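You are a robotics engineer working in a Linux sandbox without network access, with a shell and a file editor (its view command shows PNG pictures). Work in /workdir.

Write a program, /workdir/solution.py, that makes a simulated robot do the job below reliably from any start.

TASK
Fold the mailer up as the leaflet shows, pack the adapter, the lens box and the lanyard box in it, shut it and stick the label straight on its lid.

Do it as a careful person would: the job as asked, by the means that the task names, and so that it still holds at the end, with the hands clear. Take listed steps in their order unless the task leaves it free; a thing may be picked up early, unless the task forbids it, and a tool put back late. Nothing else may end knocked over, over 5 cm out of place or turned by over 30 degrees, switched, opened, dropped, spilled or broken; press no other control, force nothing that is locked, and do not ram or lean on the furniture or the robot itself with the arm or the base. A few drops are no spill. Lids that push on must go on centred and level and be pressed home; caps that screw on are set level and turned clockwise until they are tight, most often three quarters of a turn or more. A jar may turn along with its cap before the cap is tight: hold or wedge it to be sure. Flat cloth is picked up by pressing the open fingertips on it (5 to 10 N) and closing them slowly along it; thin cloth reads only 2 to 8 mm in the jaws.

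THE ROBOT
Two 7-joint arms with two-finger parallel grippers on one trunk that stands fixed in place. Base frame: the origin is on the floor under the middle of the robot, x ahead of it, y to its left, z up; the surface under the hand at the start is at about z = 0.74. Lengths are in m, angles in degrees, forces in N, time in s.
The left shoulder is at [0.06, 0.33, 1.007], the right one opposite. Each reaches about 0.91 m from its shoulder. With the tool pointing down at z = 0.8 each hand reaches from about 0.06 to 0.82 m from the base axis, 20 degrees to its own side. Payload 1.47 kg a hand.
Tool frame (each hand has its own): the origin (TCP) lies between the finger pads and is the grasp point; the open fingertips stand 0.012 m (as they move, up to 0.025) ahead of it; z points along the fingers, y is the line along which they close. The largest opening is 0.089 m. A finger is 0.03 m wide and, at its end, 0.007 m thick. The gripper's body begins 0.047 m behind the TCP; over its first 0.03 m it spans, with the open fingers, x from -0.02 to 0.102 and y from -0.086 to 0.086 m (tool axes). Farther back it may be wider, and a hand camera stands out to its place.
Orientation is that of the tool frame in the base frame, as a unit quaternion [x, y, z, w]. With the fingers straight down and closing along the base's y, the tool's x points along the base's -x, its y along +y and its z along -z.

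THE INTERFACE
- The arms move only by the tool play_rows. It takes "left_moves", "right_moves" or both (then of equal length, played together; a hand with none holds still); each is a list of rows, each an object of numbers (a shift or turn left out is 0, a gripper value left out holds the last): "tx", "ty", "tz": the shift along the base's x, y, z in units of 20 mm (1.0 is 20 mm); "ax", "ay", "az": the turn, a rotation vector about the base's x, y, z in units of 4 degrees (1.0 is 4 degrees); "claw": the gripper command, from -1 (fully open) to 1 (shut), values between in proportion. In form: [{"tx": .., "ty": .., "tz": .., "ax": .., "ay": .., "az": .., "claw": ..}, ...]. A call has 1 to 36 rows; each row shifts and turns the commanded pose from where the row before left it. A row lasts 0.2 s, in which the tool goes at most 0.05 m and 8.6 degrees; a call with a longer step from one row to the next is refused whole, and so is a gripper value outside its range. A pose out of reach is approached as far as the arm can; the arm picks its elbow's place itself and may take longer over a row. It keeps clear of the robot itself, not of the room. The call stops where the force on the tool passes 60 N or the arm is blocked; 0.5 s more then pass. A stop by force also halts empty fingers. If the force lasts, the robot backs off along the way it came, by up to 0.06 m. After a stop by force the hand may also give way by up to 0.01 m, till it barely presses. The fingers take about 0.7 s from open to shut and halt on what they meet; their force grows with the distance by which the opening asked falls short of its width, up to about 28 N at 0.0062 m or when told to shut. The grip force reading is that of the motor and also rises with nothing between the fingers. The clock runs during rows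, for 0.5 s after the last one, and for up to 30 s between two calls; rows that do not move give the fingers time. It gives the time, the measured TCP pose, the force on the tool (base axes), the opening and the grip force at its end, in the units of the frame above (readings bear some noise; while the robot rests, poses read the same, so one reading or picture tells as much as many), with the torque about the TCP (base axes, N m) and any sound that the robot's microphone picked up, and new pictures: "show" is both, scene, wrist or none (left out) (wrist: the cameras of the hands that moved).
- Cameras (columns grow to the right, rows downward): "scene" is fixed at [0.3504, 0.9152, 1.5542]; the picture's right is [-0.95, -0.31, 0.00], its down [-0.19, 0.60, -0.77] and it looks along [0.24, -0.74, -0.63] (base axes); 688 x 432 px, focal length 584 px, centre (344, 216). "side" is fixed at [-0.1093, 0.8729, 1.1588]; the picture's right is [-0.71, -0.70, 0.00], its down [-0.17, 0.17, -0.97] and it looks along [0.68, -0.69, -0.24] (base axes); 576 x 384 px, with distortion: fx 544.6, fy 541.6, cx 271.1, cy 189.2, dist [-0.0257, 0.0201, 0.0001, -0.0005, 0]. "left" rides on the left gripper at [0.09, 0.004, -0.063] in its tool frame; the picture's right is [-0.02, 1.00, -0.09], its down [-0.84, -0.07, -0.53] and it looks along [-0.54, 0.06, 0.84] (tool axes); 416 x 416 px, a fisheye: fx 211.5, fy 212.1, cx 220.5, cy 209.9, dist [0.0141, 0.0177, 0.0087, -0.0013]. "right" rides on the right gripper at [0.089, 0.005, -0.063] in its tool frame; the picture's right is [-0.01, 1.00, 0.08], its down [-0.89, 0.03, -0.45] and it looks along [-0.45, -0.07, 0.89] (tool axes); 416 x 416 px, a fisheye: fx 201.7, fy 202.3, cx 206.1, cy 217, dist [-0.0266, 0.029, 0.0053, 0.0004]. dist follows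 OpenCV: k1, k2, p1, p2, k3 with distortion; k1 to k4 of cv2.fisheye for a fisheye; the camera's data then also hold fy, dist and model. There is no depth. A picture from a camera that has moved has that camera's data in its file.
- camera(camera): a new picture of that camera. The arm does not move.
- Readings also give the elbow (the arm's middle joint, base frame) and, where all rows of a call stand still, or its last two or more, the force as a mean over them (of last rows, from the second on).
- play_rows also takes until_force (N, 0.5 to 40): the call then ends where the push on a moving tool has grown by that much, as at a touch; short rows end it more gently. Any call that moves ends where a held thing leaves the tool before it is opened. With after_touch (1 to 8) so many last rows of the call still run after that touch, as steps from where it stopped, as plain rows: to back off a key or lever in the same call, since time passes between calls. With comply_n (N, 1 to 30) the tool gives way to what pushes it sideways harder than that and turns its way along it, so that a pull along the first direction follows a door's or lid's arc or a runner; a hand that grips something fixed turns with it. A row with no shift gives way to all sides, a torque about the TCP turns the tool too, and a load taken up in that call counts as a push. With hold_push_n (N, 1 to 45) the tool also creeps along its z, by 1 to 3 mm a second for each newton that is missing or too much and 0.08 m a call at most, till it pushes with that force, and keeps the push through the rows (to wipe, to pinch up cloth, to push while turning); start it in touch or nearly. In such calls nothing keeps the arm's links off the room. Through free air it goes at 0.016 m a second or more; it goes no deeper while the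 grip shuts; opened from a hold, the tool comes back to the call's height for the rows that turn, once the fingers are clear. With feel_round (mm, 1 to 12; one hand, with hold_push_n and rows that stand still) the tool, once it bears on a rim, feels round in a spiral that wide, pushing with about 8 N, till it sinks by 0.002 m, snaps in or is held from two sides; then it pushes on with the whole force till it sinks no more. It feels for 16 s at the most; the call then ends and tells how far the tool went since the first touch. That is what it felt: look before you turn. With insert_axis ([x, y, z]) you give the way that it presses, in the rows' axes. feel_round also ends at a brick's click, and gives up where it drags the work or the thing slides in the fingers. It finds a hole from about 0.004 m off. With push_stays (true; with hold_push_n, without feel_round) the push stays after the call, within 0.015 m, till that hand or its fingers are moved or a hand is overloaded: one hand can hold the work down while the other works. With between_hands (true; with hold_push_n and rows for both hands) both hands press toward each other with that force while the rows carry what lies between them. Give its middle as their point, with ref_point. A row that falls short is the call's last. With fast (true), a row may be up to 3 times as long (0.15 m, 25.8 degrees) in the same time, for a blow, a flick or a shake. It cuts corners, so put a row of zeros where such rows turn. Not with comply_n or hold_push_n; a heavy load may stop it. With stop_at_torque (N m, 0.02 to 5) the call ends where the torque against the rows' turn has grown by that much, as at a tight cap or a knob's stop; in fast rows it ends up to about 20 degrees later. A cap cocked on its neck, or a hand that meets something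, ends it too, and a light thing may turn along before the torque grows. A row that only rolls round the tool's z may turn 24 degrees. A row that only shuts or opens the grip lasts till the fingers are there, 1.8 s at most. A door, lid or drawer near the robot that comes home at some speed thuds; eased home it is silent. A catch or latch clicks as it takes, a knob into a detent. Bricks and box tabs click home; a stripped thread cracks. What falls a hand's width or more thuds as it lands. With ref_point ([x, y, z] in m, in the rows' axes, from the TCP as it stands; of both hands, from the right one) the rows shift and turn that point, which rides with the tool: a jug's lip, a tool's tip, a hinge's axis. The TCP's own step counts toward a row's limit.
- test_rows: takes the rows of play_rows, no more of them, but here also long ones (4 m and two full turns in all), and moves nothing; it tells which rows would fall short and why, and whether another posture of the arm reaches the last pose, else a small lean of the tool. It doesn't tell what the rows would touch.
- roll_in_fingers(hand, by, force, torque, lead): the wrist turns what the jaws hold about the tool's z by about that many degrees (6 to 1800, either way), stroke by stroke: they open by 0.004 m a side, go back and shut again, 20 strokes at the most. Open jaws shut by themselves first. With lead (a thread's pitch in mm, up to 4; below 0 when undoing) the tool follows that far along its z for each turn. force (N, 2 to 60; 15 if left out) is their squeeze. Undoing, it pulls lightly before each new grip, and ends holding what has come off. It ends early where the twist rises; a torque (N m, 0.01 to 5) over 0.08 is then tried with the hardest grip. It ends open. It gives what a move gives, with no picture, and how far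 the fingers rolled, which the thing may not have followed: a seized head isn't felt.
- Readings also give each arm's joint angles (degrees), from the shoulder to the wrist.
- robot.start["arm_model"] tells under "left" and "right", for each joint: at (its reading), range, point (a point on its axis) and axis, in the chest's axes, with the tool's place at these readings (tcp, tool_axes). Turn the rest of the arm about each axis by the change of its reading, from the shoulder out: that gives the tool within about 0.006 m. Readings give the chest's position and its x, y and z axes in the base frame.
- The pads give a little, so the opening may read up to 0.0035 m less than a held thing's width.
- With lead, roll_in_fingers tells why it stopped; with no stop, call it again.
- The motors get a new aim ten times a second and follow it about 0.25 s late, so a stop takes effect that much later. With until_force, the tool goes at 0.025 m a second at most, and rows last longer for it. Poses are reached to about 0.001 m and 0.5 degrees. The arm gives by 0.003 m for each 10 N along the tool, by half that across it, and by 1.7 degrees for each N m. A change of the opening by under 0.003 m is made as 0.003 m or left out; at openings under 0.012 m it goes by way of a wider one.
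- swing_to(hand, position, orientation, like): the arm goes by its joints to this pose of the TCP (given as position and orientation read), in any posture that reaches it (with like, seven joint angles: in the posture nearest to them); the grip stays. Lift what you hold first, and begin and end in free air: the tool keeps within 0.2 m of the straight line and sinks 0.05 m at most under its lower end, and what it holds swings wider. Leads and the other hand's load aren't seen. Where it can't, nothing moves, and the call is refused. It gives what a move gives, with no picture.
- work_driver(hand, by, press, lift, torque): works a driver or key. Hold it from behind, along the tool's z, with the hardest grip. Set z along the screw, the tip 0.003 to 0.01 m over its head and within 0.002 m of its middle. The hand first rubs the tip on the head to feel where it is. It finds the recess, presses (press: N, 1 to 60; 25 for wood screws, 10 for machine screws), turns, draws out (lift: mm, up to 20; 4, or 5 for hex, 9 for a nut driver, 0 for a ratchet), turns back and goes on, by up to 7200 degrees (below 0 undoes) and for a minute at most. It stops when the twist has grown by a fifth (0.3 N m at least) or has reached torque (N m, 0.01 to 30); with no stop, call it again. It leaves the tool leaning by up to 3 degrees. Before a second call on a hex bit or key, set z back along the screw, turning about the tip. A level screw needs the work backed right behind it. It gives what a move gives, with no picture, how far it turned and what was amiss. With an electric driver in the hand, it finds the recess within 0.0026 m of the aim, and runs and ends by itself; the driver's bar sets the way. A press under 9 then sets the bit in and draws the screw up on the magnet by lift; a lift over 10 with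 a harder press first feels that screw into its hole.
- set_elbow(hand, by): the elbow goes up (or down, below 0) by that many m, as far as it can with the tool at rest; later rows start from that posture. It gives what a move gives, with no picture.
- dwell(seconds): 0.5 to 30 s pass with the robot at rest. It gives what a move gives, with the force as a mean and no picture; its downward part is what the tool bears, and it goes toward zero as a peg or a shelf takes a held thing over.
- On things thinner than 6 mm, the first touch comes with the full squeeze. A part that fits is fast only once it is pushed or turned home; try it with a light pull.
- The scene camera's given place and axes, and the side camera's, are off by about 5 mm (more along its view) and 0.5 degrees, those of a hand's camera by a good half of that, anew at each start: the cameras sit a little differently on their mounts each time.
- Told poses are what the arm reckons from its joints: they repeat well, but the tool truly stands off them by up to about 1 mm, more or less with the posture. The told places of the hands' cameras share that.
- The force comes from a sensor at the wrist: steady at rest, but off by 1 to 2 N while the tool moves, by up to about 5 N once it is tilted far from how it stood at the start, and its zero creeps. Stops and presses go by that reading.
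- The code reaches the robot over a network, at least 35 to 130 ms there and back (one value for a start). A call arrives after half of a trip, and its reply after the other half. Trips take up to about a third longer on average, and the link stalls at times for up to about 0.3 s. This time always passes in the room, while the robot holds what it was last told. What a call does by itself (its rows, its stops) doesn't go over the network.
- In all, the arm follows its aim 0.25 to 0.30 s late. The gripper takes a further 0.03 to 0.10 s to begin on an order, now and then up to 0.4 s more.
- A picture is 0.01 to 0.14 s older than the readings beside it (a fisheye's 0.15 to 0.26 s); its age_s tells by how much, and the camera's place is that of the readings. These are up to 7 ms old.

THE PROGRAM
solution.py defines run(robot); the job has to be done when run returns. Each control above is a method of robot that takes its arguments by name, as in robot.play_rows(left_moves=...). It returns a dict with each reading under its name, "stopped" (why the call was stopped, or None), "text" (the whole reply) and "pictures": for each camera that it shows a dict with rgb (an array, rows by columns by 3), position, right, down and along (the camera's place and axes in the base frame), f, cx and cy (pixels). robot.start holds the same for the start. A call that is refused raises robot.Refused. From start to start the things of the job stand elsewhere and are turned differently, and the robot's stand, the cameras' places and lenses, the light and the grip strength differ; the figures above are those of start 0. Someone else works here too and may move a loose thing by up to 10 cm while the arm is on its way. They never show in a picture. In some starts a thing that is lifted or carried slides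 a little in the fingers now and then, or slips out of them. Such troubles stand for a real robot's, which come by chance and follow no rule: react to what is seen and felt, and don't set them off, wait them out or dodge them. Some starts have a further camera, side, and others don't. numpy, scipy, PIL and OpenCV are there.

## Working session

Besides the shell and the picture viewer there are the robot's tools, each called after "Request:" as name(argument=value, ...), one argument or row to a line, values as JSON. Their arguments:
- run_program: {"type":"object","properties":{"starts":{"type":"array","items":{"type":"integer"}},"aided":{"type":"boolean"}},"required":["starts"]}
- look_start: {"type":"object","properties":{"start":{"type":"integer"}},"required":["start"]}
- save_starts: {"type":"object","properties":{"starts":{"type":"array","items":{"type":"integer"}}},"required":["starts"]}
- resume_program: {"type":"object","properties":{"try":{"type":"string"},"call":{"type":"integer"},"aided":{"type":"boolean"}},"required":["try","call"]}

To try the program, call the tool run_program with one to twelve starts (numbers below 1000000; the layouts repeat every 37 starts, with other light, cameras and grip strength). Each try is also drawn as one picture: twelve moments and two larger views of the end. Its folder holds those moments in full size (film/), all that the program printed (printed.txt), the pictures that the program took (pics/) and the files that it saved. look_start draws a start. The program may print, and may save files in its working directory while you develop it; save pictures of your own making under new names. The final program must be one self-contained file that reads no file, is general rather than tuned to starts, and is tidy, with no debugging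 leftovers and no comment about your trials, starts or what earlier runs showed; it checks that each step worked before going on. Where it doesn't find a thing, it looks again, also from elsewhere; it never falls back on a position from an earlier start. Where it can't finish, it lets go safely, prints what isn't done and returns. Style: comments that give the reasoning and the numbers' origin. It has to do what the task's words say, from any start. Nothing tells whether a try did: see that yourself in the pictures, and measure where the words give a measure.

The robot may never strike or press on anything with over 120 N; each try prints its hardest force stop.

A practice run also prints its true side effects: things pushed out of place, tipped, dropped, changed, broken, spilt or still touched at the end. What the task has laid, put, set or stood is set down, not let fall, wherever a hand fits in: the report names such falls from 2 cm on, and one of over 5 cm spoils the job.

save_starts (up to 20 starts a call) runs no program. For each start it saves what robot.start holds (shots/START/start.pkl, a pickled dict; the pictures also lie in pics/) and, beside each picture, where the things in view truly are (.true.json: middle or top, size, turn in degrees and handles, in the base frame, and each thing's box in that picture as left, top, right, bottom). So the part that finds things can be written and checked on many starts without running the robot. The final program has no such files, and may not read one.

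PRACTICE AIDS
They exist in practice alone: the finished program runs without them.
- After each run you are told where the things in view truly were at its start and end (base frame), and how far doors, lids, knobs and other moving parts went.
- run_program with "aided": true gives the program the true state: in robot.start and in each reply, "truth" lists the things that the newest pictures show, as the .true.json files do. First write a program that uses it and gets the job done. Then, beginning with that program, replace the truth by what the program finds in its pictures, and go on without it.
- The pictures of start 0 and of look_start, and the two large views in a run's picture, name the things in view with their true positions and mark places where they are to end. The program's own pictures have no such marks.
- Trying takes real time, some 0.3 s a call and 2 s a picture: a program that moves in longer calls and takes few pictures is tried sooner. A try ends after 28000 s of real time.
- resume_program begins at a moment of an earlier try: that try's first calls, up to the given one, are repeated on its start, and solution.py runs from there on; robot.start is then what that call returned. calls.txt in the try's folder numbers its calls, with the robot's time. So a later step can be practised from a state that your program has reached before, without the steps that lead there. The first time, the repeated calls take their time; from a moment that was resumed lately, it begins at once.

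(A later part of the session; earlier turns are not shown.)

```bash
cd /workdir && ls && cat src/a_head.py src/b_arm.py src/c_model.py
```

```text
dev
pics
runs
shots
solution.py
src
start0
tmp
import re
from collections import namedtuple

import cv2
import numpy as np
from scipy.optimize import least_squares
from scipy.spatial.transform import Rotation

HANDS = ("left", "right")
HAND = {-1: "left", 1: "right"}  # the hand that serves each side of the mailer
UP = np.array([0.0, 0.0, 1.0])


class Trouble(Exception):
    """A step did not work; the text says which."""


# ---------------------------------------------------------------- geometry

def vec(*values):
    return np.array(values, float)


def unit(v):
    v = np.asarray(v, float)
    return v / np.linalg.norm(v, axis=-1, keepdims=True)


def sin(degrees):
    return np.sin(np.radians(degrees))


def cos(degrees):
    return np.cos(np.radians(degrees))


def heading(x, y):
    return np.degrees(np.arctan2(y, x))


def wrap(degrees, period=360):
    return (degrees + period / 2) % period - period / 2


def turn(axis, degrees):
    """Rotation matrix about a unit axis."""
    return cv2.Rodrigues(np.asarray(axis, float) * np.radians(degrees))[0]


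def turn_between(first, second):
    """Rotation vector, in degrees, that takes one orientation to the other."""
    return Rotation.from_matrix(second @ first.T).as_rotvec(degrees=True)


def from_rotvec(degrees):
    return cv2.Rodrigues(np.radians(np.asarray(degrees, float)))[0]


def aim(camera, lean_u=0.0, lean_v=0.0):
    """Tool orientation: fingers down and the hand's camera toward the heading
    `camera`, then the wrist leaned over toward +u and +v by so many degrees."""
    upright = turn(UP, camera) @ np.diag([1.0, -1.0, -1.0])
    return from_rotvec([-lean_v, lean_u, 0]) @ upright


class Frame:
    """A level frame (u, v, z) with its origin on the table. With side = -1 it
    is mirrored in u, so that one description of a move serves both hands."""

    def __init__(self, origin, yaw, side=1):
        self.origin, self.yaw, self.side = np.array(origin, float), float(yaw), side
        self.axes = turn(UP, yaw) @ np.diag([side, 1.0, 1.0])

    def mirrored(self, side):
        return Frame(self.origin, self.yaw, side)

    def point(self, local):
        return self.origin + np.asarray(local, float) @ self.axes.T

    def local(self, point):
        return (np.asarray(point, float) - self.origin) @ self.axes

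    def orient(self, tool):
        return self.axes @ tool @ np.diag([1.0, self.side, 1.0])


# ---------------------------------------------------------------- the arms

OPEN = 88.8  # the jaws' largest opening
# N m per radian at each joint, from pressing the hands on a table and
# comparing the commanded with the measured pose.
JOINT_STIFFNESS = vec(900, 1250, 900, 850, 850, 700, 700)
TOOL_GIVE = vec(0.15, 0.15, 0.3)  # mm per N along the tool's axes (data sheet)

# A commanded TCP pose, the jaws' opening and the least number of rows to it.
Way = namedtuple("Way", "position tool opening rows", defaults=(None, None, None, 1))
PAUSE = Way(rows=2)  # two still rows make the force reading a mean


def finger_length(opening):
    """How far the fingertips stand ahead of the TCP: 12 mm when open; they
    swing on 55 mm links that then stand 35.5 mm out and 42 mm ahead."""
    return 12.0 - 42.0 + np.sqrt(55.0**2 - (35.5 - (OPEN - opening) / 2) ** 2)


class Arm:
    """Kinematics of one arm, from the model that the robot gives."""

    def __init__(self, start, hand):
        model = start["arm_model"][hand]
        chest = np.array(start["chest position"])
        self.zero = np.array(model["at"])
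        self.limits = np.array(model["range"])
        self.points = 1000 * (np.array(model["point"]) + chest)
        self.axes = unit(model["axis"])
        self.tcp = 1000 * (np.array(model["tcp"]) + chest)
        self.tool = Rotation.from_matrix(np.array(model["tool_axes"]).T).as_matrix()
        self.shoulder = self.points[0]

    def forward(self, joints):
        """TCP, tool orientation, and a point on and the axis of each joint."""
        rotation, shift, points, axes = np.eye(3), np.zeros(3), [], []
        for point, axis, angle in zip(self.points, self.axes, joints - self.zero):
            points.append(rotation @ point + shift)
            axes.append(rotation @ axis)
            step = turn(axis, angle)
            shift = shift + rotation @ (point - step @ point)
            rotation = rotation @ step
        return rotation @ self.tcp + shift, rotation @ self.tool, np.array(points), np.array(axes)

    def solve(self, position, tool, joints, tidy=False):
        """Joint angles for a pose, near the given ones, and the miss in mm.
        With `tidy`, the spare freedom keeps the elbow up and the last joint
        off its stops."""
        joints = np.array(joints, float)
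        for count in range(45):
            tcp, now, points, axes = self.forward(joints)
            error = np.r_[position - tcp, 300 * np.radians(turn_between(now, tool))]
            tidying = tidy and count < 25
            if np.linalg.norm(error) < 0.1 and not tidying:
                break
            jacobian = np.vstack([np.cross(axes, tcp - points).T, 300 * axes.T])
            inverse = jacobian.T @ np.linalg.inv(jacobian @ jacobian.T + 100 * np.eye(6))
            step = np.degrees(inverse @ error)
            if tidying:
                wish = np.zeros(7)
                wish[2] = -0.3 * joints[2]
                wish[6] = np.clip(joints[6], -150, 150) - joints[6]
                step += wish - inverse @ jacobian @ wish
            joints += step * min(1.0, 20 / (np.abs(step).max() + 1e-9))
            joints[:6] = np.clip(joints[:6], self.limits[:6, 0] + 3, self.limits[:6, 1] - 3)
            # The elbow is stretched at about 23 degrees; keep some bend.
            joints[3] = max(joints[3], 35.0)
        return joints, np.linalg.norm(error)

    def posture(self, position, tool):
        """The elbow-up joint angles for a pose, and the miss in mm."""
        wrist = position - 250 * tool[:, 2] - self.shoulder
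        seed = vec(heading(*wrist[:2]) * self.axes[0, 2], 20, 0, 95, 0, 65, 0)
        now = self.forward(seed)
        seed[6] = turn_between(now[1], tool) @ now[3][6]
        joints, _ = self.solve(position, tool, seed)
        joints[6] = wrap(joints[6])
        return self.solve(position, tool, joints, tidy=True)

    def give(self, joints, force):
        """How far the TCP yields to a force on the tool."""
        tcp, tool, points, axes = self.forward(joints)
        jacobian = np.cross(axes, tcp - points).T
        in_joints = jacobian @ (jacobian.T @ force / JOINT_STIFFNESS) / 1000
        return in_joints + tool @ (tool.T @ force * TOOL_GIVE)


class Hands:
    """Moves the hands through waypoints. Rows are steps from the commanded
    pose, which differs from the measured one under load, so it is tracked."""

    def __init__(self, robot):
        self.robot, self.reply = robot, robot.start
        self.arms = {hand: Arm(robot.start, hand) for hand in HANDS}
        self.command = {hand: Way(self.position(hand), self.tool(hand), self.opening(hand))
                        for hand in HANDS}

    def position(self, hand):
        return 1000 * np.array(self.reply[hand + "_position"])

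    def tool(self, hand):
        return Rotation.from_quat(self.reply[hand + "_orientation"]).as_matrix()

    def opening(self, hand):
        return 1000 * self.reply[hand + "_gripper_width"]

    def force(self, hand):
        return np.array(self.reply[hand + "_ft_force"])

    def joints(self, hand):
        return np.array(self.reply[hand + "_joint angles"])

    def fingertips(self, hand):
        return self.position(hand) + self.tool(hand)[:, 2] * finger_length(self.opening(hand))

    def way(self, hand, frame, tip, tool, opening, pad=None, push=None, rows=1):
        """The waypoint that puts the middle between the fingertips at `tip`.
        With `pad`, a direction, it is the pad's end of the finger on that
        side. With `push`, the aim lies as far beyond as makes that force."""
        tool = frame.orient(tool)
        side = 0 if pad is None else np.sign(frame.axes @ pad @ tool[:, 1])
        position = frame.point(tip) - tool @ vec(0, side * opening / 2, finger_length(opening))
        if push is not None:
            joints, _ = self.arms[hand].solve(position, tool, self.joints(hand))
            position = position + self.arms[hand].give(joints, frame.axes @ push)
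        return Way(position, tool, opening, rows)

    def _steps(self, hand, ways, stride):
        """One waypoint a row; a row may turn 8.6 degrees at the most."""
        last, steps = self.command[hand], []
        for way in ways:
            way = Way(*(old if new is None else new for old, new in zip(last, way)))
            shift, rotvec = way.position - last.position, turn_between(last.tool, way.tool)
            rows = int(np.ceil(max(way.rows, np.linalg.norm(shift) / stride,
                                   np.linalg.norm(rotvec) / 8.4)))
            for part in np.arange(1, rows + 1) / rows:
                steps.append(Way(last.position + part * shift, from_rotvec(part * rotvec) @ last.tool,
                                 last.opening + part * (way.opening - last.opening)))
            last = way
        return steps

    @staticmethod
    def _row(last, way):
        values = np.r_[(way.position - last.position) / 20, turn_between(last.tool, way.tool) / 4]
        row = dict(zip(("tx", "ty", "tz", "ax", "ay", "az"), values.tolist()))
        if abs(way.opening - last.opening) > 1e-6:
            row["claw"] = float(np.clip(1 - 2 * way.opening / OPEN, -1, 1))
        return row

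    def move(self, paths, stride=40.0, **options):
        """Plays {hand: waypoints}. Returns why it was stopped, or None."""
        steps = {hand: self._steps(hand, ways, stride) for hand, ways in paths.items()}
        count = max(map(len, steps.values()))
        for first in range(0, count, 36):  # a call takes 36 rows
            parts = {hand: [self.command[hand]] + (own + own[-1:] * count)[first:min(first + 36, count)]
                     for hand, own in steps.items()}
            rows = {hand + "_moves": [self._row(*pair) for pair in zip(part, part[1:])]
                    for hand, part in parts.items()}
            self.reply = self.robot.play_rows(**rows, **options)
            stopped = self.reply["stopped"]
            if stopped:
                self._after_stop(stopped, parts)
                return stopped
            self.command.update({hand: part[-1] for hand, part in parts.items()})
        return None

    def _after_stop(self, stopped, parts):
        """Follows what the robot says it has done with the commanded pose."""
        told = re.search(r"in row (\d+)", stopped)
        for hand in HANDS:
            opening = self.command[hand].opening
            if hand in parts:
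                row = int(told.group(1)) if told else len(parts[hand]) - 1
                before, after = parts[hand][row - 1], parts[hand][row]
                opening, along = after.opening, after.position - before.position
                if "row's line" in stopped:
                    part = (self.position(hand) - before.position) @ along / (along @ along + 1e-9)
                    self.command[hand] = after._replace(position=before.position + part * along)
            if "row's line" not in stopped:
                self.command[hand] = Way(self.position(hand), self.tool(hand), opening)

    def swing(self, hand, way):
        """Goes by the joints, through free air, to a pose in a tidy posture."""
        like, _ = self.arms[hand].posture(way.position, way.tool)
        self.reply = self.robot.swing_to(
            hand=hand, position=(way.position / 1000).tolist(),
            orientation=Rotation.from_matrix(way.tool).as_quat().tolist(), like=like.tolist())
        if self.reply["stopped"]:
            self._after_stop(self.reply["stopped"], {})
        else:
            self.command[hand] = way._replace(opening=self.command[hand].opening)


# ---------------------------------------------------------------- the mailer

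CARD = 2.8       # thickness of the board
HALF_U = 93.3    # from the middle of the base to the side walls' creases
HALF_V = 46.5    # from the middle of the base to the long walls' creases
WALL = 58.0      # height of a wall, crease to crease
LID = 90.0       # from the lid's hinge to the tuck flap's crease

Panel = namedtuple("Panel", "parent pivot axis outline")


def die_cut():
    """The blank's panels as measured on rectified pictures of it. u points to
    the right and v toward the lid; parents come before their children."""

    def whole(half):
        return half + [(-u, v) for u, v in reversed(half)]

    panels = {
        "base": (None, (0, 0), (1, 0), whole([(HALF_U, -HALF_V), (HALF_U, HALF_V)])),
        "front": ("base", (0, -HALF_V), (-1, 0),
                  whole([(4, -94), (9, -98), (11, -104.5), (90, -104.5), (90, -HALF_V)])),
        "back": ("base", (0, HALF_V), (1, 0), whole([(90, HALF_V), (90, 104.5)])),
        "lid": ("back", (0, 104.5), (1, 0), whole([(82.3, 104.5), (82.3, 194.5)])),
        "tuck": ("lid", (0, 194.5), (1, 0),
                 whole([(76.5, 194.5), (76.5, 227), (74.5, 236), (69, 242.5), (60, 245)])),
    }
    ear = [(90, 50), (128, 50), (132, 54), (132, 88), (106, 102.3), (90, 102.3)]
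    wing = [(82.3, 107.5), (95, 111), (108, 120), (120, 133), (131, 149), (131, 171), (82.3, 188)]
    for side, name in HAND.items():
        for part, parent, crease, outline in (
                ("front ear", "front", 90, [(u, -v) for u, v in ear]),
                ("back ear", "back", 90, ear),
                ("wing", "lid", 82.3, wing),
                ("outer", "base", HALF_U, [(HALF_U, -48), (151.3, -48), (151.3, 48), (HALF_U, 48)]),
                ("top", name + " outer", 151.3,
                 [(151.3, -43.7), (158.1, -43.7), (158.1, 43.7), (151.3, 43.7)]),
                ("inner", name + " top", 158.1,
                 [(158.1, -43.7), (214, -40.7), (214, 40.7), (158.1, 43.7)])):
            panels[f"{name} {part}"] = (parent, (side * crease, 0), (0, -side),
                                        [(side * u, v) for u, v in outline])
    return {name: Panel(parent, vec(*pivot, CARD / 2), vec(*axis, 0),
                        np.array([(u, v, CARD / 2) for u, v in outline]))
            for name, (parent, pivot, axis, outline) in panels.items()}


PANELS = die_cut()


def panel_poses(angles):
    """Rotation and shift of each panel when the creases stand at `angles`."""
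    poses = {None: (np.eye(3), np.zeros(3))}
    for name, panel in PANELS.items():
        rotation, shift = poses[panel.parent]
        fold = turn(panel.axis, angles.get(name, 0.0))
        poses[name] = (rotation @ fold, shift + rotation @ (panel.pivot - fold @ panel.pivot))
    return poses


def folded(angles, name, u, v, above=0.0):
    """Where the flat blank's point (u, v) of a panel is after folding; `above`
    counts from the board's middle toward the face that lay upward."""
    rotation, shift = panel_poses(angles)[name]
    return rotation @ vec(u, v, CARD / 2 + above) + shift
```

```bash
cd /workdir && cat dev/dbg.py dev/geom.py dev/util.py dev/summ.py; head -c 600 dev/armstart.py; ls dev runs; cat dev/mont.py
```

```text
# ---- dev only
import builtins, time, pickle
np.set_printoptions(precision=1,suppress=True,linewidth=200)
def print(*a):
    with open('log.txt','a') as f: builtins.print(*a,file=f)
SHORT={'front wall':'F','back wall':'B','lid':'lid','tuck flap':'tuck'}
def short(n):
    n=n[7:]
    return SHORT.get(n) or ''.join(w[0] for w in n.split()).upper()
def myname(n):
    n=n[7:]
    return n.replace('wall top','top').replace(' wall','').replace(' flap','').replace('lid wing','wing')
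class Spy:
    def __init__(s,robot):
        s.r=robot; s.start=dict(robot.start); s.start.setdefault('arm_model',ARM_START['arm_model']); s.Refused=robot.Refused
        s.n=0; s.T={}; s.fresh=set(); s.take(robot.start); s.rec=[]; s.last=s.start
        if 'left_position' not in s.start: s.start.update(s.dwell(seconds=0.5))
    def take(s,r):
        s.fresh=set()
        for t in r.get('truth') or []: s.T[t['name']]=t; s.fresh.add(t['name'])
    def __getattr__(s,name):
        def f(**kw):
            r=getattr(s.r,name)(**kw); s.n+=1; s.take(r)
            if 'clock' in r: s.last=r
            if r.get('stopped') and 'as much as was asked' not in r['stopped']: print(f'  [{s.n}] STOP',r['stopped'][:150])
            ex=[l for l in r['text'].split('\n') if not l.startswith(('left_','right_','left joints','right joints','chest','clock','stop','taken'))]
            if ex: print(f'  [{s.n}] {name}:',str(ex)[:400])
            return r
        return f
    def state(s,all=False):
        m=s.T.get('mailer',{})
        return f"M{m.get('centre')} y{m.get('yaw')} t{m.get('tilt')} "+' '.join(f"{short(n)}={t['now']:.0f}" for n,t in sorted(s.T.items()) if 'now' in t and abs(t['now'])>0.9 and (all or n in s.fresh))
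    def angles(s): return {myname(n):t['now'] for n,t in s.T.items() if 'now' in t}
    def frame(s):
        m=s.T['mailer']; o=1000*np.array(m['centre']); 
        if not 'z0' in s.__dict__: s.z0=1000*m['foot_top_z'][0]
        o[2]=s.z0; return Frame(o,m['yaw'])
def rep(label):
    r=SPY.last; F=SPY.frame() if SPY.T else Frame([0,0,0],-90); out=[]
    for h in HANDS:
        R=Rotation.from_quat(r[h+'_orientation']).as_matrix(); w=1000*r[h+'_gripper_width']
        out+=[h[0].upper(),np.round(F.local(1000*np.array(r[h+'_position'])+R[:,2]*finger_length(w))).astype(int),f'w{w:.0f}',np.array(r[h+'_ft_force'])@F.axes]
    print(SPY.n,r['clock'],label,*out,SPY.state())
"design-time clearance checks"
import sys
for f in ('a_head','b_arm','c_model'): exec(open(f'/workdir/src/{f}.py').read())
def _box(x0,x1,y0,y1,z0,z1,st=3):
    g=[np.linspace(a,b,int(abs(b-a)/st)+2) for a,b in((x0,x1),(y0,y1),(z0,z1))]
    P=np.stack(np.meshgrid(*g,indexing='ij'),-1); m=np.ones(P.shape[:3],bool); m[1:-1,1:-1,1:-1]=False
    return P[m]
def _link(a,b,hx,r):
    return np.vstack([_box(-hx,hx,p[0]-r,p[0]+r,p[1]-r,p[1]+r,4) for p in np.linspace(a,b,10)])
def gripper(w):
    zt=finger_length(w); G={}; h=w/2
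    el=(51+35*(w/OPEN)**0.8-5, -44-26*w/OPEN)
    for s,n in((1,'+'),(-1,'-')):
        G['finger'+n]=np.vstack([_box(-15,15,h,h+6.5,zt-12,zt),_box(-15.5,15.5,h,h+12.5,zt-42,zt-12)])*[1,s,1]
        G['link'+n]=np.vstack([_link((h+8,zt-46),(h+22,zt-62),13,5),_link((h+8,zt-46),(20,-85),13,5),_link((h+22,zt-62),el,7,5),_link(el,(45,-88),7,5)])*[1,s,1]
    B=_box(-1,1,-51,51,-145,-42,4); B=_box(-30,30,-51,51,-145,-42,4); B[:,0]*=(22+15*(-42-B[:,2])/103)/30; G['body']=B
    a,z=np.meshgrid(np.arange(0,360,6),np.arange(-290,-144,4)); G['wrist']=np.stack([42*cos(a),42*sin(a),z],-1).reshape(-1,3)
    G['cam']=np.vstack([_box(-13,13,-13,13,-13,13)@turn((0,1,0),30)+[97,4,-74]]+[_box(-4,4,-4,4,-4,4)+p for p in np.linspace([35,4,-125],[90,4,-80],12)])
    G['box']=_box(-57,-32,-17,17,-122,-82)
    return G
def poly_dist(P,poly):
    A=poly[:,:2];B=np.roll(A,-1,0);p=P[:,None,:2];d=B-A
    t=np.clip(((p-A)*d).sum(-1)/(d*d).sum(-1),0,1); e=np.linalg.norm(p-A-t[...,None]*d,axis=-1).min(1)
    c=((A[:,1]>p[...,1])!=(B[:,1]>p[...,1]))&(p[...,0]<A[:,0]+(p[...,1]-A[:,1])*d[:,0]/np.where(d[:,1]==0,1e-9,d[:,1]))
    e[c.sum(1)%2==1]=0
    return np.hypot(e,np.maximum(np.abs(P[:,2]-CARD/2)-CARD/2,0))
def place(tip,tool,w,pad=None):
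    side=0 if pad is None else np.sign(np.array(pad)@tool[:,1])
    p=np.array(tip)-tool@vec(0,side*w/2,finger_length(w))
    return {k:v@tool.T+p for k,v in gripper(w).items()}
def clear(angles,tip,tool,w,pad=None,lim=15):
    G=place(tip,tool,w,pad); poses=panel_poses(angles); out=[]
    for k,P in G.items():
        if P[:,2].min()<lim: out.append((P[:,2].min(),k,'table'))
        for n,pn in PANELS.items():
            R,t=poses[n]; Q=(P-t)@R; Q=Q[np.abs(Q[:,2])<lim+3]
            if len(Q):
                d=poly_dist(Q,pn.outline).min()
                if d<lim: out.append((d,k,n))
    return ', '.join(f'{k}/{n} {d:.0f}' for d,k,n in sorted(out))
np.set_printoptions(precision=1,suppress=True,linewidth=200)
from lib0 import *
import glob,json
from PIL import Image
def load(f):
    d=json.load(open(f[:-4]+'.json')); d['rgb']=np.array(Image.open(f).convert('RGB')); return Cam(d)
def grid(out,u0,u1,v0,v1,sc,step=10):
    out=np.ascontiguousarray(out); g=out.copy()
    for u in range(int(np.ceil(u0/step))*step,int(u1),step):
        x=int(round((u-u0)*sc)); cv2.line(g,(x,0),(x,out.shape[0]),(0,0,255) if u%50 else (255,0,0),1)
    for v in range(int(np.ceil(v0/step))*step,int(v1),step):
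        y=int(round((v1-v)*sc)); cv2.line(g,(0,y),(out.shape[1],y),(0,0,255) if v%50 else (255,0,0),1)
    out=cv2.addWeighted(out,0.75,g,0.25,0)
    for u in range(int(np.ceil(u0/step))*step,int(u1),step): cv2.putText(out,str(u),(int((u-u0)*sc)-8,10),0,0.35,(255,0,0))
    for v in range(int(np.ceil(v0/step))*step,int(v1),step): cv2.putText(out,str(v),(0,int((v1-v)*sc)+3),0,0.35,(255,0,0))
    return out
import json,pickle,glob,sys
import numpy as np
def truth(s):
    T={}
    for f in glob.glob(f'/workdir/shots/{s}/pics/*.true.json'):
        for t in json.load(open(f))['things']: T[t['name']]=t
    return T
if __name__=='__main__':
  names=set()
  for s in range(20):
    T=truth(s); names|=set(T)
    st=pickle.load(open(f'/workdir/shots/{s}/start.pkl','rb'))
    print(s,'L',st['left_position'],'R',st['right_position'],list(st['pictures']), st['pictures']['scene']['position'])
    for n in T:
        if 'size' in T[n] and 'centre' in T[n]: print('   ',n,T[n]['centre'],T[n]['size'],T[n]['yaw'],T[n]['tilt'])
  print(names)
ARM_START={'arm_model': {'left': {'at': [-38.01, -15.47, -11.89, 122.51, -3.23, 72.74, 131.5], 'range': [[-175.0, 175.0], [-116.0, 118.0], [-175.0, 175.0], [-3.0, 181.0], [-175.0, 175.0], [-95.0, 178.0], [-175.0, 175.0]], 'point': [[0.06, 0.33, 0.0], [0.06, 0.33, 0.0], [-0.0016, 0.2819, 0.2824], [0.0308, 0.3209, 0.2961], [0.2594, 0.586, 0.2679], [0.2594, 0.586, 0.2679], [0.3097, 0.6428, 0.1708]], 'axis': [[0.0, 0.0, -1.0], [-0.6158, 0.7879, 0.0], [0.2101, 0.1642, -0.9638], [-0.7591, 0.6487, -0.0549], [-0.6325, -0.715, 0.2979], [-0.7492, 0.6624, -0.0011], [-0.0001, 0.0016, 1.0]], 'slides': [Faldev:
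armstart.py
dbg.py
e1.py
e2.py
e3.py
geo.py
geom.py
lib0.py
mont.py
summ.py
t.py
util.py

runs:
003_start0
004_start0
005_start0
006_start0
007_start0
008_start0
009_start0
010_start0
011_start0
import sys,glob,json
from PIL import Image, ImageDraw
import numpy as np
def mont(fs,out,cols=3,scale=1.0,crop=None):
    ims=[]
    for f in fs:
        im=Image.open(f).convert('RGB') if isinstance(f,str) else Image.fromarray(f)
        if crop: im=im.crop(crop)
        if scale!=1: im=im.resize((int(im.width*scale),int(im.height*scale)),Image.LANCZOS)
        if isinstance(f,str): ImageDraw.Draw(im).text((3,3),f.split('/')[-1],fill=(255,0,0))
        ims.append(im)
    w=max(i.width for i in ims);h=max(i.height for i in ims)
    M=Image.new('RGB',(w*min(cols,len(ims)),h*((len(ims)+cols-1)//cols)))
    for i,im in enumerate(ims): M.paste(im,(w*(i%cols),h*(i//cols)))
    M.save(out)
if __name__=='__main__':
    import argparse
    a=argparse.ArgumentParser();a.add_argument('fs',nargs='+');a.add_argument('-o',default='/workdir/tmp/a.png');a.add_argument('-c',type=int,default=3);a.add_argument('-s',type=float,default=1);a.add_argument('-b',default=None)
    a=a.parse_args(); mont(a.fs,a.o,a.c,a.s,tuple(map(int,a.b.split(','))) if a.b else None)
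```

View /workdir/start0/pics/000_scene.png

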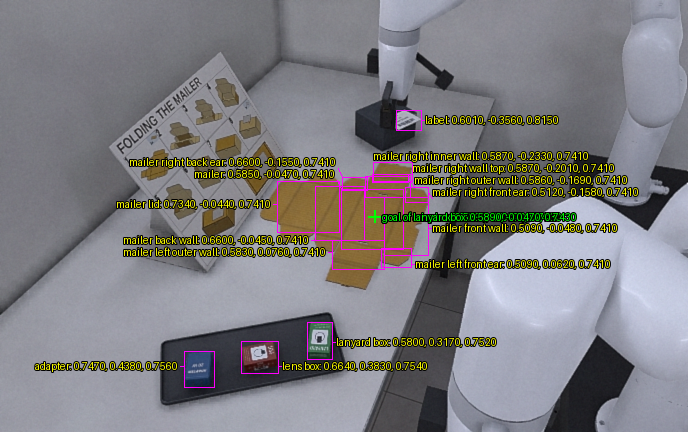

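```bash
cd /workdir && cat dev/e3.py; echo ------; cat dev/lib0.py | head -120; ls tmp; cat runs/011_start0/log.txt; ls runs/011_start0 runs/011_start0/*/ | head -60
```

```text
def run(robot):
    b=Bot2(robot); M=mf_truth(robot.start); D=[]
    def rec(h,w): D.append((h,w,b.cmd[h],{k:v for k,v in b.last.items() if k not in('pictures','truth')}))
    for h,P,R,like in (('right',[0.5,-0.27,0.74],M.Rm@frame([0,0,-1],x=[-1,0,0]),[0,20,0,90,0,70,-90]),('left',[0.76,0.2,0.74],M.Rm@frame([0,0,-1],x=[-1,0,0]),[-20,20,0,90,0,70,100])):
        P=np.array(P); b.swing(h,P+[0,0,0.15],R,like); w=0.04
        b.go(**{h:[at(P+[0,0,0.01],R,w,n=4),STILL]}); rec(h,w)
        for d in ([-1,0,-4],[-3,0,-8],[-4,0,-12],[-6,0,-12],[-2,0,-12],[-4,0,-12],[-4,3,-12],[-4,-3,-12],[-4,0,-12],[-2,0,-6],[0,0,5]):
            b.go(**{h:[at(P+np.array(d)/1000,R,w,n=2),STILL]},step=0.004); rec(h,w); print(d,(b.pos(h)-b.cmd[h][0])*1000,b.F(h))
        b.go(**{h:[at(P+[0,0,0.2],R,w,n=4)]})
    pickle.dump((robot.start['arm_model'],robot.start['chest position'],D),open('cal.pkl','wb'))
------
import numpy as np, cv2, time, pickle
from scipy.spatial.transform import Rotation as Rot

def unit(v):
    v=np.asarray(v,float); return v/np.linalg.norm(v)

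class Cam:
    def __init__(s,d):
        s.rgb=d.get('rgb'); s.p=np.array(d['position'],float)
        R=np.array([d['right'],d['down'],d['along']],float)
        u,_,vt=np.linalg.svd(R); s.R=u@vt
        s.f=np.array([d['f'],d.get('fy',d['f'])]); s.c=np.array([d['cx'],d['cy']])
        s.model=d.get('model'); s.k=np.array(d.get('dist',[0]*5),float)
    def project(s,P):
        q=(np.asarray(P,float)-s.p)@s.R.T
        if s.model=='fisheye':
            r=np.hypot(q[...,0],q[...,1])+1e-12; t=np.arctan2(r,q[...,2]); t2=t*t; k=s.k
            d=t*(1+t2*(k[0]+t2*(k[1]+t2*(k[2]+t2*k[3]))))
            xy=q[...,:2]*(d/r)[...,None]
        else:
            xy=q[...,:2]/np.maximum(q[...,2:],1e-6); k=s.k; x,y=xy[...,0],xy[...,1]; r2=x*x+y*y
            g=1+r2*(k[0]+r2*(k[1]+r2*k[4]))
            xy=np.stack([x*g+2*k[2]*x*y+k[3]*(r2+2*x*x),y*g+k[2]*(r2+2*y*y)+2*k[3]*x*y],-1)
        return xy*s.f+s.c
    def ray(s,px):
        px=np.asarray(px,float); xy=(px-s.c)/s.f
        if s.model=='fisheye':
            d=np.linalg.norm(xy,axis=-1)+1e-12; t=d.copy(); k=s.k
            for _ in range(12):
                t2=t*t; t=d/(1+t2*(k[0]+t2*(k[1]+t2*(k[2]+t2*k[3]))))
            q=np.concatenate([xy*(np.sin(t)/d)[...,None],np.cos(t)[...,None]],-1)
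        else:
            u=cv2.undistortPoints(xy.reshape(-1,1,2),np.eye(3),s.k).reshape(xy.shape)
            q=np.concatenate([u,np.ones(u.shape[:-1]+(1,))],-1); q/=np.linalg.norm(q,axis=-1,keepdims=True)
        return q@s.R
    def on_plane(s,px,z):
        r=s.ray(px); return s.p+r*((z-s.p[2])/r[...,2:])
    def sample(s,P):
        px=s.project(P).astype(np.float32)
        return cv2.remap(s.rgb,px[...,0],px[...,1],cv2.INTER_CUBIC)

def triang(cams,pxs):
    A=np.zeros((3,3));b=np.zeros(3)
    for c,p in zip(cams,pxs):
        r=c.ray(p);M=np.eye(3)-np.outer(r,r);A+=M;b+=M@c.p
    return np.linalg.solve(A,b)

def frame(z,y=None,x=None):
    z=unit(z)
    if y is not None:
        y=unit(np.asarray(y,float)-z*np.dot(y,z)); x=np.cross(y,z)
    else:
        x=unit(np.asarray(x,float)-z*np.dot(x,z)); y=np.cross(z,x)
    return np.column_stack([x,y,z])
def rot(axis,deg): return Rot.from_rotvec(unit(axis)*np.radians(deg)).as_matrix()
DOWN=frame([0,0,-1],y=[0,1,0])

class Bot:
    def __init__(s,robot):
        s.r=robot; s.last=robot.start; s.n=0
    def pos(s,h): return np.array(s.last[h+'_position'],float)
    def R(s,h): return Rot.from_quat(s.last[h+'_orientation']).as_matrix()
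    def F(s,h): return np.array(s.last[h+'_ft_force'],float)
    def rows(s,p0,R0,p1,R1,n,claw=None):
        d=(np.asarray(p1)-p0)/n/0.02; a=np.degrees(Rot.from_matrix(R1@R0.T).as_rotvec())/n/4
        row=dict(tx=float(d[0]),ty=float(d[1]),tz=float(d[2]),ax=float(a[0]),ay=float(a[1]),az=float(a[2]))
        if claw is not None: row['claw']=float(claw)
        return [dict(row) for _ in range(n)]
    def play(s,**kw):
        s.last=s.r.play_rows(**kw); s.n+=1
        if s.last['stopped']: print('  stopped:',s.last['stopped'].replace('the force on the tool changed by as much as was asked; the commanded pose now lies on the row\'s line, as far along as the tool got','touch'))
        ex=[l for l in s.last['text'].split('\n') if not l.startswith(('left','right','chest','clock','stop'))]
        if ex: print('  text:',ex)
        return s.last
    def move(s,h,p=None,R=None,claw=None,step=0.04,turn=8,nmin=1,**kw):
        p0,R0=s.pos(h),s.R(h)
        p=p0 if p is None else np.asarray(p,float); R=R0 if R is None else R
        n=int(max(nmin,np.ceil(np.linalg.norm(p-p0)/step),np.ceil(np.degrees(Rot.from_matrix(R@R0.T).magnitude())/turn)))
        rows=s.rows(p0,R0,p,R,n,claw)
        for i in range(0,n,36):
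            r=s.play(**{h+'_moves':rows[i:i+36]},**kw)
            if r['stopped']: break
        return r
    def cam(s,name):
        r=s.r.camera(camera=name); s.camreply=r; s.n+=1
        return Cam(r['pictures'][name])

SHORT={'front wall':'F','back wall':'B','lid':'lid','tuck flap':'tuck'}
def short(n):
    n=n[7:]
    return SHORT.get(n) or ''.join(w[0] for w in n.split()).upper()
def tr(b,rep=None):
    T={t['name']:t for t in (rep or b.last).get('truth',[])}
    m=T.get('mailer',{})
    return f"M{m.get('centre')} y{m.get('yaw')} t{m.get('tilt')} "+' '.join(f"{short(n)}={t['now']:.0f}" for n,t in sorted(T.items()) if 'now' in t and abs(t['now'])>0.4)
class MF:
    "mailer frame, mm"
    def __init__(s,O,yaw): s.O=np.array(O,float); s.Rm=rot([0,0,1],yaw)
    def P(s,u,v,z): return s.O+s.Rm@np.array([u,v,z])/1000
    def inv(s,p): return s.Rm.T@(p-s.O)*1000
def mf_truth(rep,z=None):
    T={t['name']:t for t in rep['truth']}
    G={'mailer':(0,0),'mailer front wall':(0,-46.5),'mailer back wall':(0,46.5),'mailer right outer wall':(93.3,0),'mailer left outer wall':(-93.3,0)}
    m=T['mailer']; yaw=m['yaw']; Rm=rot([0,0,1],yaw)
    O=np.mean([np.array(T[n].get('pivot',T[n]['centre']))-Rm@np.array([*g,0])/1000 for n,g in G.items() if n in T],0)
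    O[2]=m['foot_top_z'][0] if z is None else z
    return MF(O,yaw)
np.set_printoptions(precision=1,suppress=True,linewidth=200)

WMAX=0.0888
def tiplen(w): return 0.012-0.04204+np.sqrt(0.055**2-(0.035465-(WMAX-w)/2)**2)
def claw_of(w): return float(np.clip(1-2*w/WMAX,-1,1))
def slerp(R0,R1,t): return Rot.from_rotvec(Rot.from_matrix(R1@R0.T).as_rotvec()*t).as_matrix()@R0
class Bot2(Bot):
    """tracks the commanded pose; waypoints are (p, R, w[, n])"""
    def __init__(s,robot):
        Bot.__init__(s,robot); s.cmd={}; s.w={}
        for h in('left','right'): s.sync(h); s.w[h]=s.last[h+'_gripper_width']
    def sync(s,h): s.cmd[h]=(s.pos(h),s.R(h))
    def swing(s,h,p,R,like=None):
a.png
b.png
m0.png
m1.png
1 hold 25.9 L [-2.   0.6 35.3] R [ 26.2 -77.1  74.7] [-0.3 -0.3  0. ] M[0.581, -0.045, 0.741] y-88.0 t0 F=25
2 under 28.1 L [-1.3  1.3 34.5] R [ 28.3 -91.1  16.1] [-0.7 -2.7 -0.4] M[0.581, -0.045, 0.741] y-87.0 t0 F=31
3 45 29.6 L [-1.8  0.9 35.3] R [ 29.1 -80.5  30.5] [ 0.9 -2.3 -1.8] M[0.582, -0.045, 0.742] y-87.0 t1 B=1 F=46
4 60 31.1 L [-1.3  1.3 35.4] R [ 29.2 -70.9  39.1] [ 1.1 -3.2 -1.8] M[0.584, -0.046, 0.744] y-86.0 t4 B=4 F=54 LOW=1
5 75 32.4 L [-1.1  1.7 35.2] R [ 29.9 -60.2  44.3] [ 1.6 -3.  -2. ] M[0.586, -0.047, 0.744] y-85.0 t3 B=3 F=70 LBE=1 LLW=0 LOW=2
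6 90 33.8 L [-0.8  1.9 34.7] R [ 29.5 -48.1  45.7] [ 1.9 -3.3 -1.5] M[0.587, -0.047, 0.743] y-84.0 t3 B=3 F=86 LBE=1 LLW=0 LOW=2
7 60 35.6 L [-0.7  1.8 34.2] R [ 28.5 -71.1  39.6] [-0.5 -1.7 -1. ] M[0.588, -0.048, 0.741] y-84.0 t0 F=57 LBE=1 LLW=0 LOW=1
8 45 37.0 L [-0.3  1.8 34.5] R [ 28.8 -80.3  30.8] [-0.  -0.7  0. ] M[0.588, -0.048, 0.741] y-83.0 t0 F=43 LBE=1 LLW=0 LOW=1
9 90 39.2 L [-0.3  2.1 34.3] R [ 28.9 -48.8  47.4] [ 1.  -2.8 -1. ] M[0.59, -0.049, 0.741] y-82.0 t0 F=84 LBE=1 LLW=0 LOW=1
10 120 41.0 L [-0.5  2.4 33.8] R [ 26.9 -25.9  44.8] [-0.1 -3.1  3.3] M[0.591, -0.049, 0.741] y-82.0 t0 F=111 LBE=1 LLW=0 LOW=1
11 90 42.8 L [-0.5  2.1 33.9] R [ 29.  -48.3  46.3] [ 0.3 -1.6  0.8] M[0.591, -0.049, 0.741] y-82.0 t0 F=85 LBE=1 LLW=0 LOW=1
12 60 44.6 L [-0.6  2.3 34. ] R [ 28.1 -70.3  39.4] [-0.1 -0.5 -0.1] M[0.591, -0.049, 0.741] y-82.0 t0 F=56 LBE=1 LLW=0 LOW=1
13 90 46.4 L [-0.4  2.2 33.9] R [ 28.2 -48.4  46.9] [-1.  -2.2  1.4] M[0.591, -0.049, 0.741] y-82.0 t0 F=84 LBE=1 LLW=0 LOW=1
14 120 48.2 L [-0.6  2.2 33.9] R [ 27.6 -25.9  42.2] [-1.3 -2.9  2.4] M[0.591, -0.049, 0.741] y-82.0 t0 F=112 LBE=1 LLW=0 LOW=1
15 140 49.8 L [-0.3  2.4 33.8] R [ 26.5 -13.3  33.8] [-1.7 -2.4  3.4] M[0.591, -0.049, 0.741] y-82.0 t0 F=131 LBE=1 LLW=0
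16 120 51.4 L [-0.4  2.2 34. ] R [ 29.1 -26.   41.1] [ 0.3 -2.7  0.5] M[0.591, -0.049, 0.741] y-82.0 t0 F=112 LBE=1 LLW=0
17 90 53.2 L [-0.6  2.3 34.1] R [ 28.5 -48.2  46.8] [-0.7 -1.  -0.2] M[0.591, -0.049, 0.741] y-81.0 t0 F=84 LBE=1 LLW=0
18 75 54.6 L [-0.5  1.8 34. ] R [ 29.3 -59.4  44.3] [ 0.3 -0.5 -0.1] M[0.591, -0.049, 0.741] y-81.0 t0 F=69 LBE=1 LLW=0
19 90 56.0 L [-0.4  2.2 34.1] R [ 29.1 -48.3  46.2] [ 0.4 -1.3 -0.5] M[0.591, -0.049, 0.741] y-81.0 t0 F=84 LBE=1 LLW=0
20 120 57.8 L [-0.6  2.1 34.3] R [ 28.7 -25.6  41.4] [-1.1 -1.8  1.6] M[0.591, -0.049, 0.741] y-81.0 t0 F=112 LBE=1 LLW=0
21 160 60.0 L [-0.2  2.5 33.6] R [26.7 -5.8 26.6] [ 0.2 -6.6 12.1] M[0.591, -0.049, 0.741] y-81.0 t0 F=145 LBE=1 LFE=-21 LLW=0 RFE=-21
22 120 62.2 L [-0.7  1.9 34.2] R [ 29.2 -25.7  40.6] [ 1.  -1.5 -0.3] M[0.591, -0.049, 0.741] y-81.0 t0 F=112 LBE=1 LFE=-8 LLW=0 RFE=-8
23 90 64.0 L [-0.7  2.  34.3] R [ 28.9 -48.5  46.2] [-0.  -0.6  0. ] M[0.591, -0.049, 0.741] y-81.0 t0 F=83 LBE=1 LFE=-8 LLW=0 RFE=-8
24 75 65.4 L [-0.7  2.  34.1] R [ 28.6 -59.8  43.7] [-0.2 -0.5 -0.3] M[0.591, -0.049, 0.741] y-81.0 t0 F=76 LBE=1 LFE=-8 LLW=0 RFE=-8
24 8s 73.9 L [-0.7  1.7 34.3] R [ 28.6 -59.7  43.7] [-0.1 -0.4 -0.1] M[0.591, -0.049, 0.741] y-81.0 t0 F=76 LBE=1 LFE=-8 LLW=0 RFE=-8
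75.98550176620483
runs/011_start0:
calls.txt
film
film.png
log.txt
printed.txt
solution.py

runs/011_start0/film/:
00_0s.png
01_6s.png
02_11s.png
03_22s.png
04_28s.png
05_34s.png
06_39s.png
07_45s.png
08_50s.png
09_62s.png
10_74s.png
11_74s.png
```

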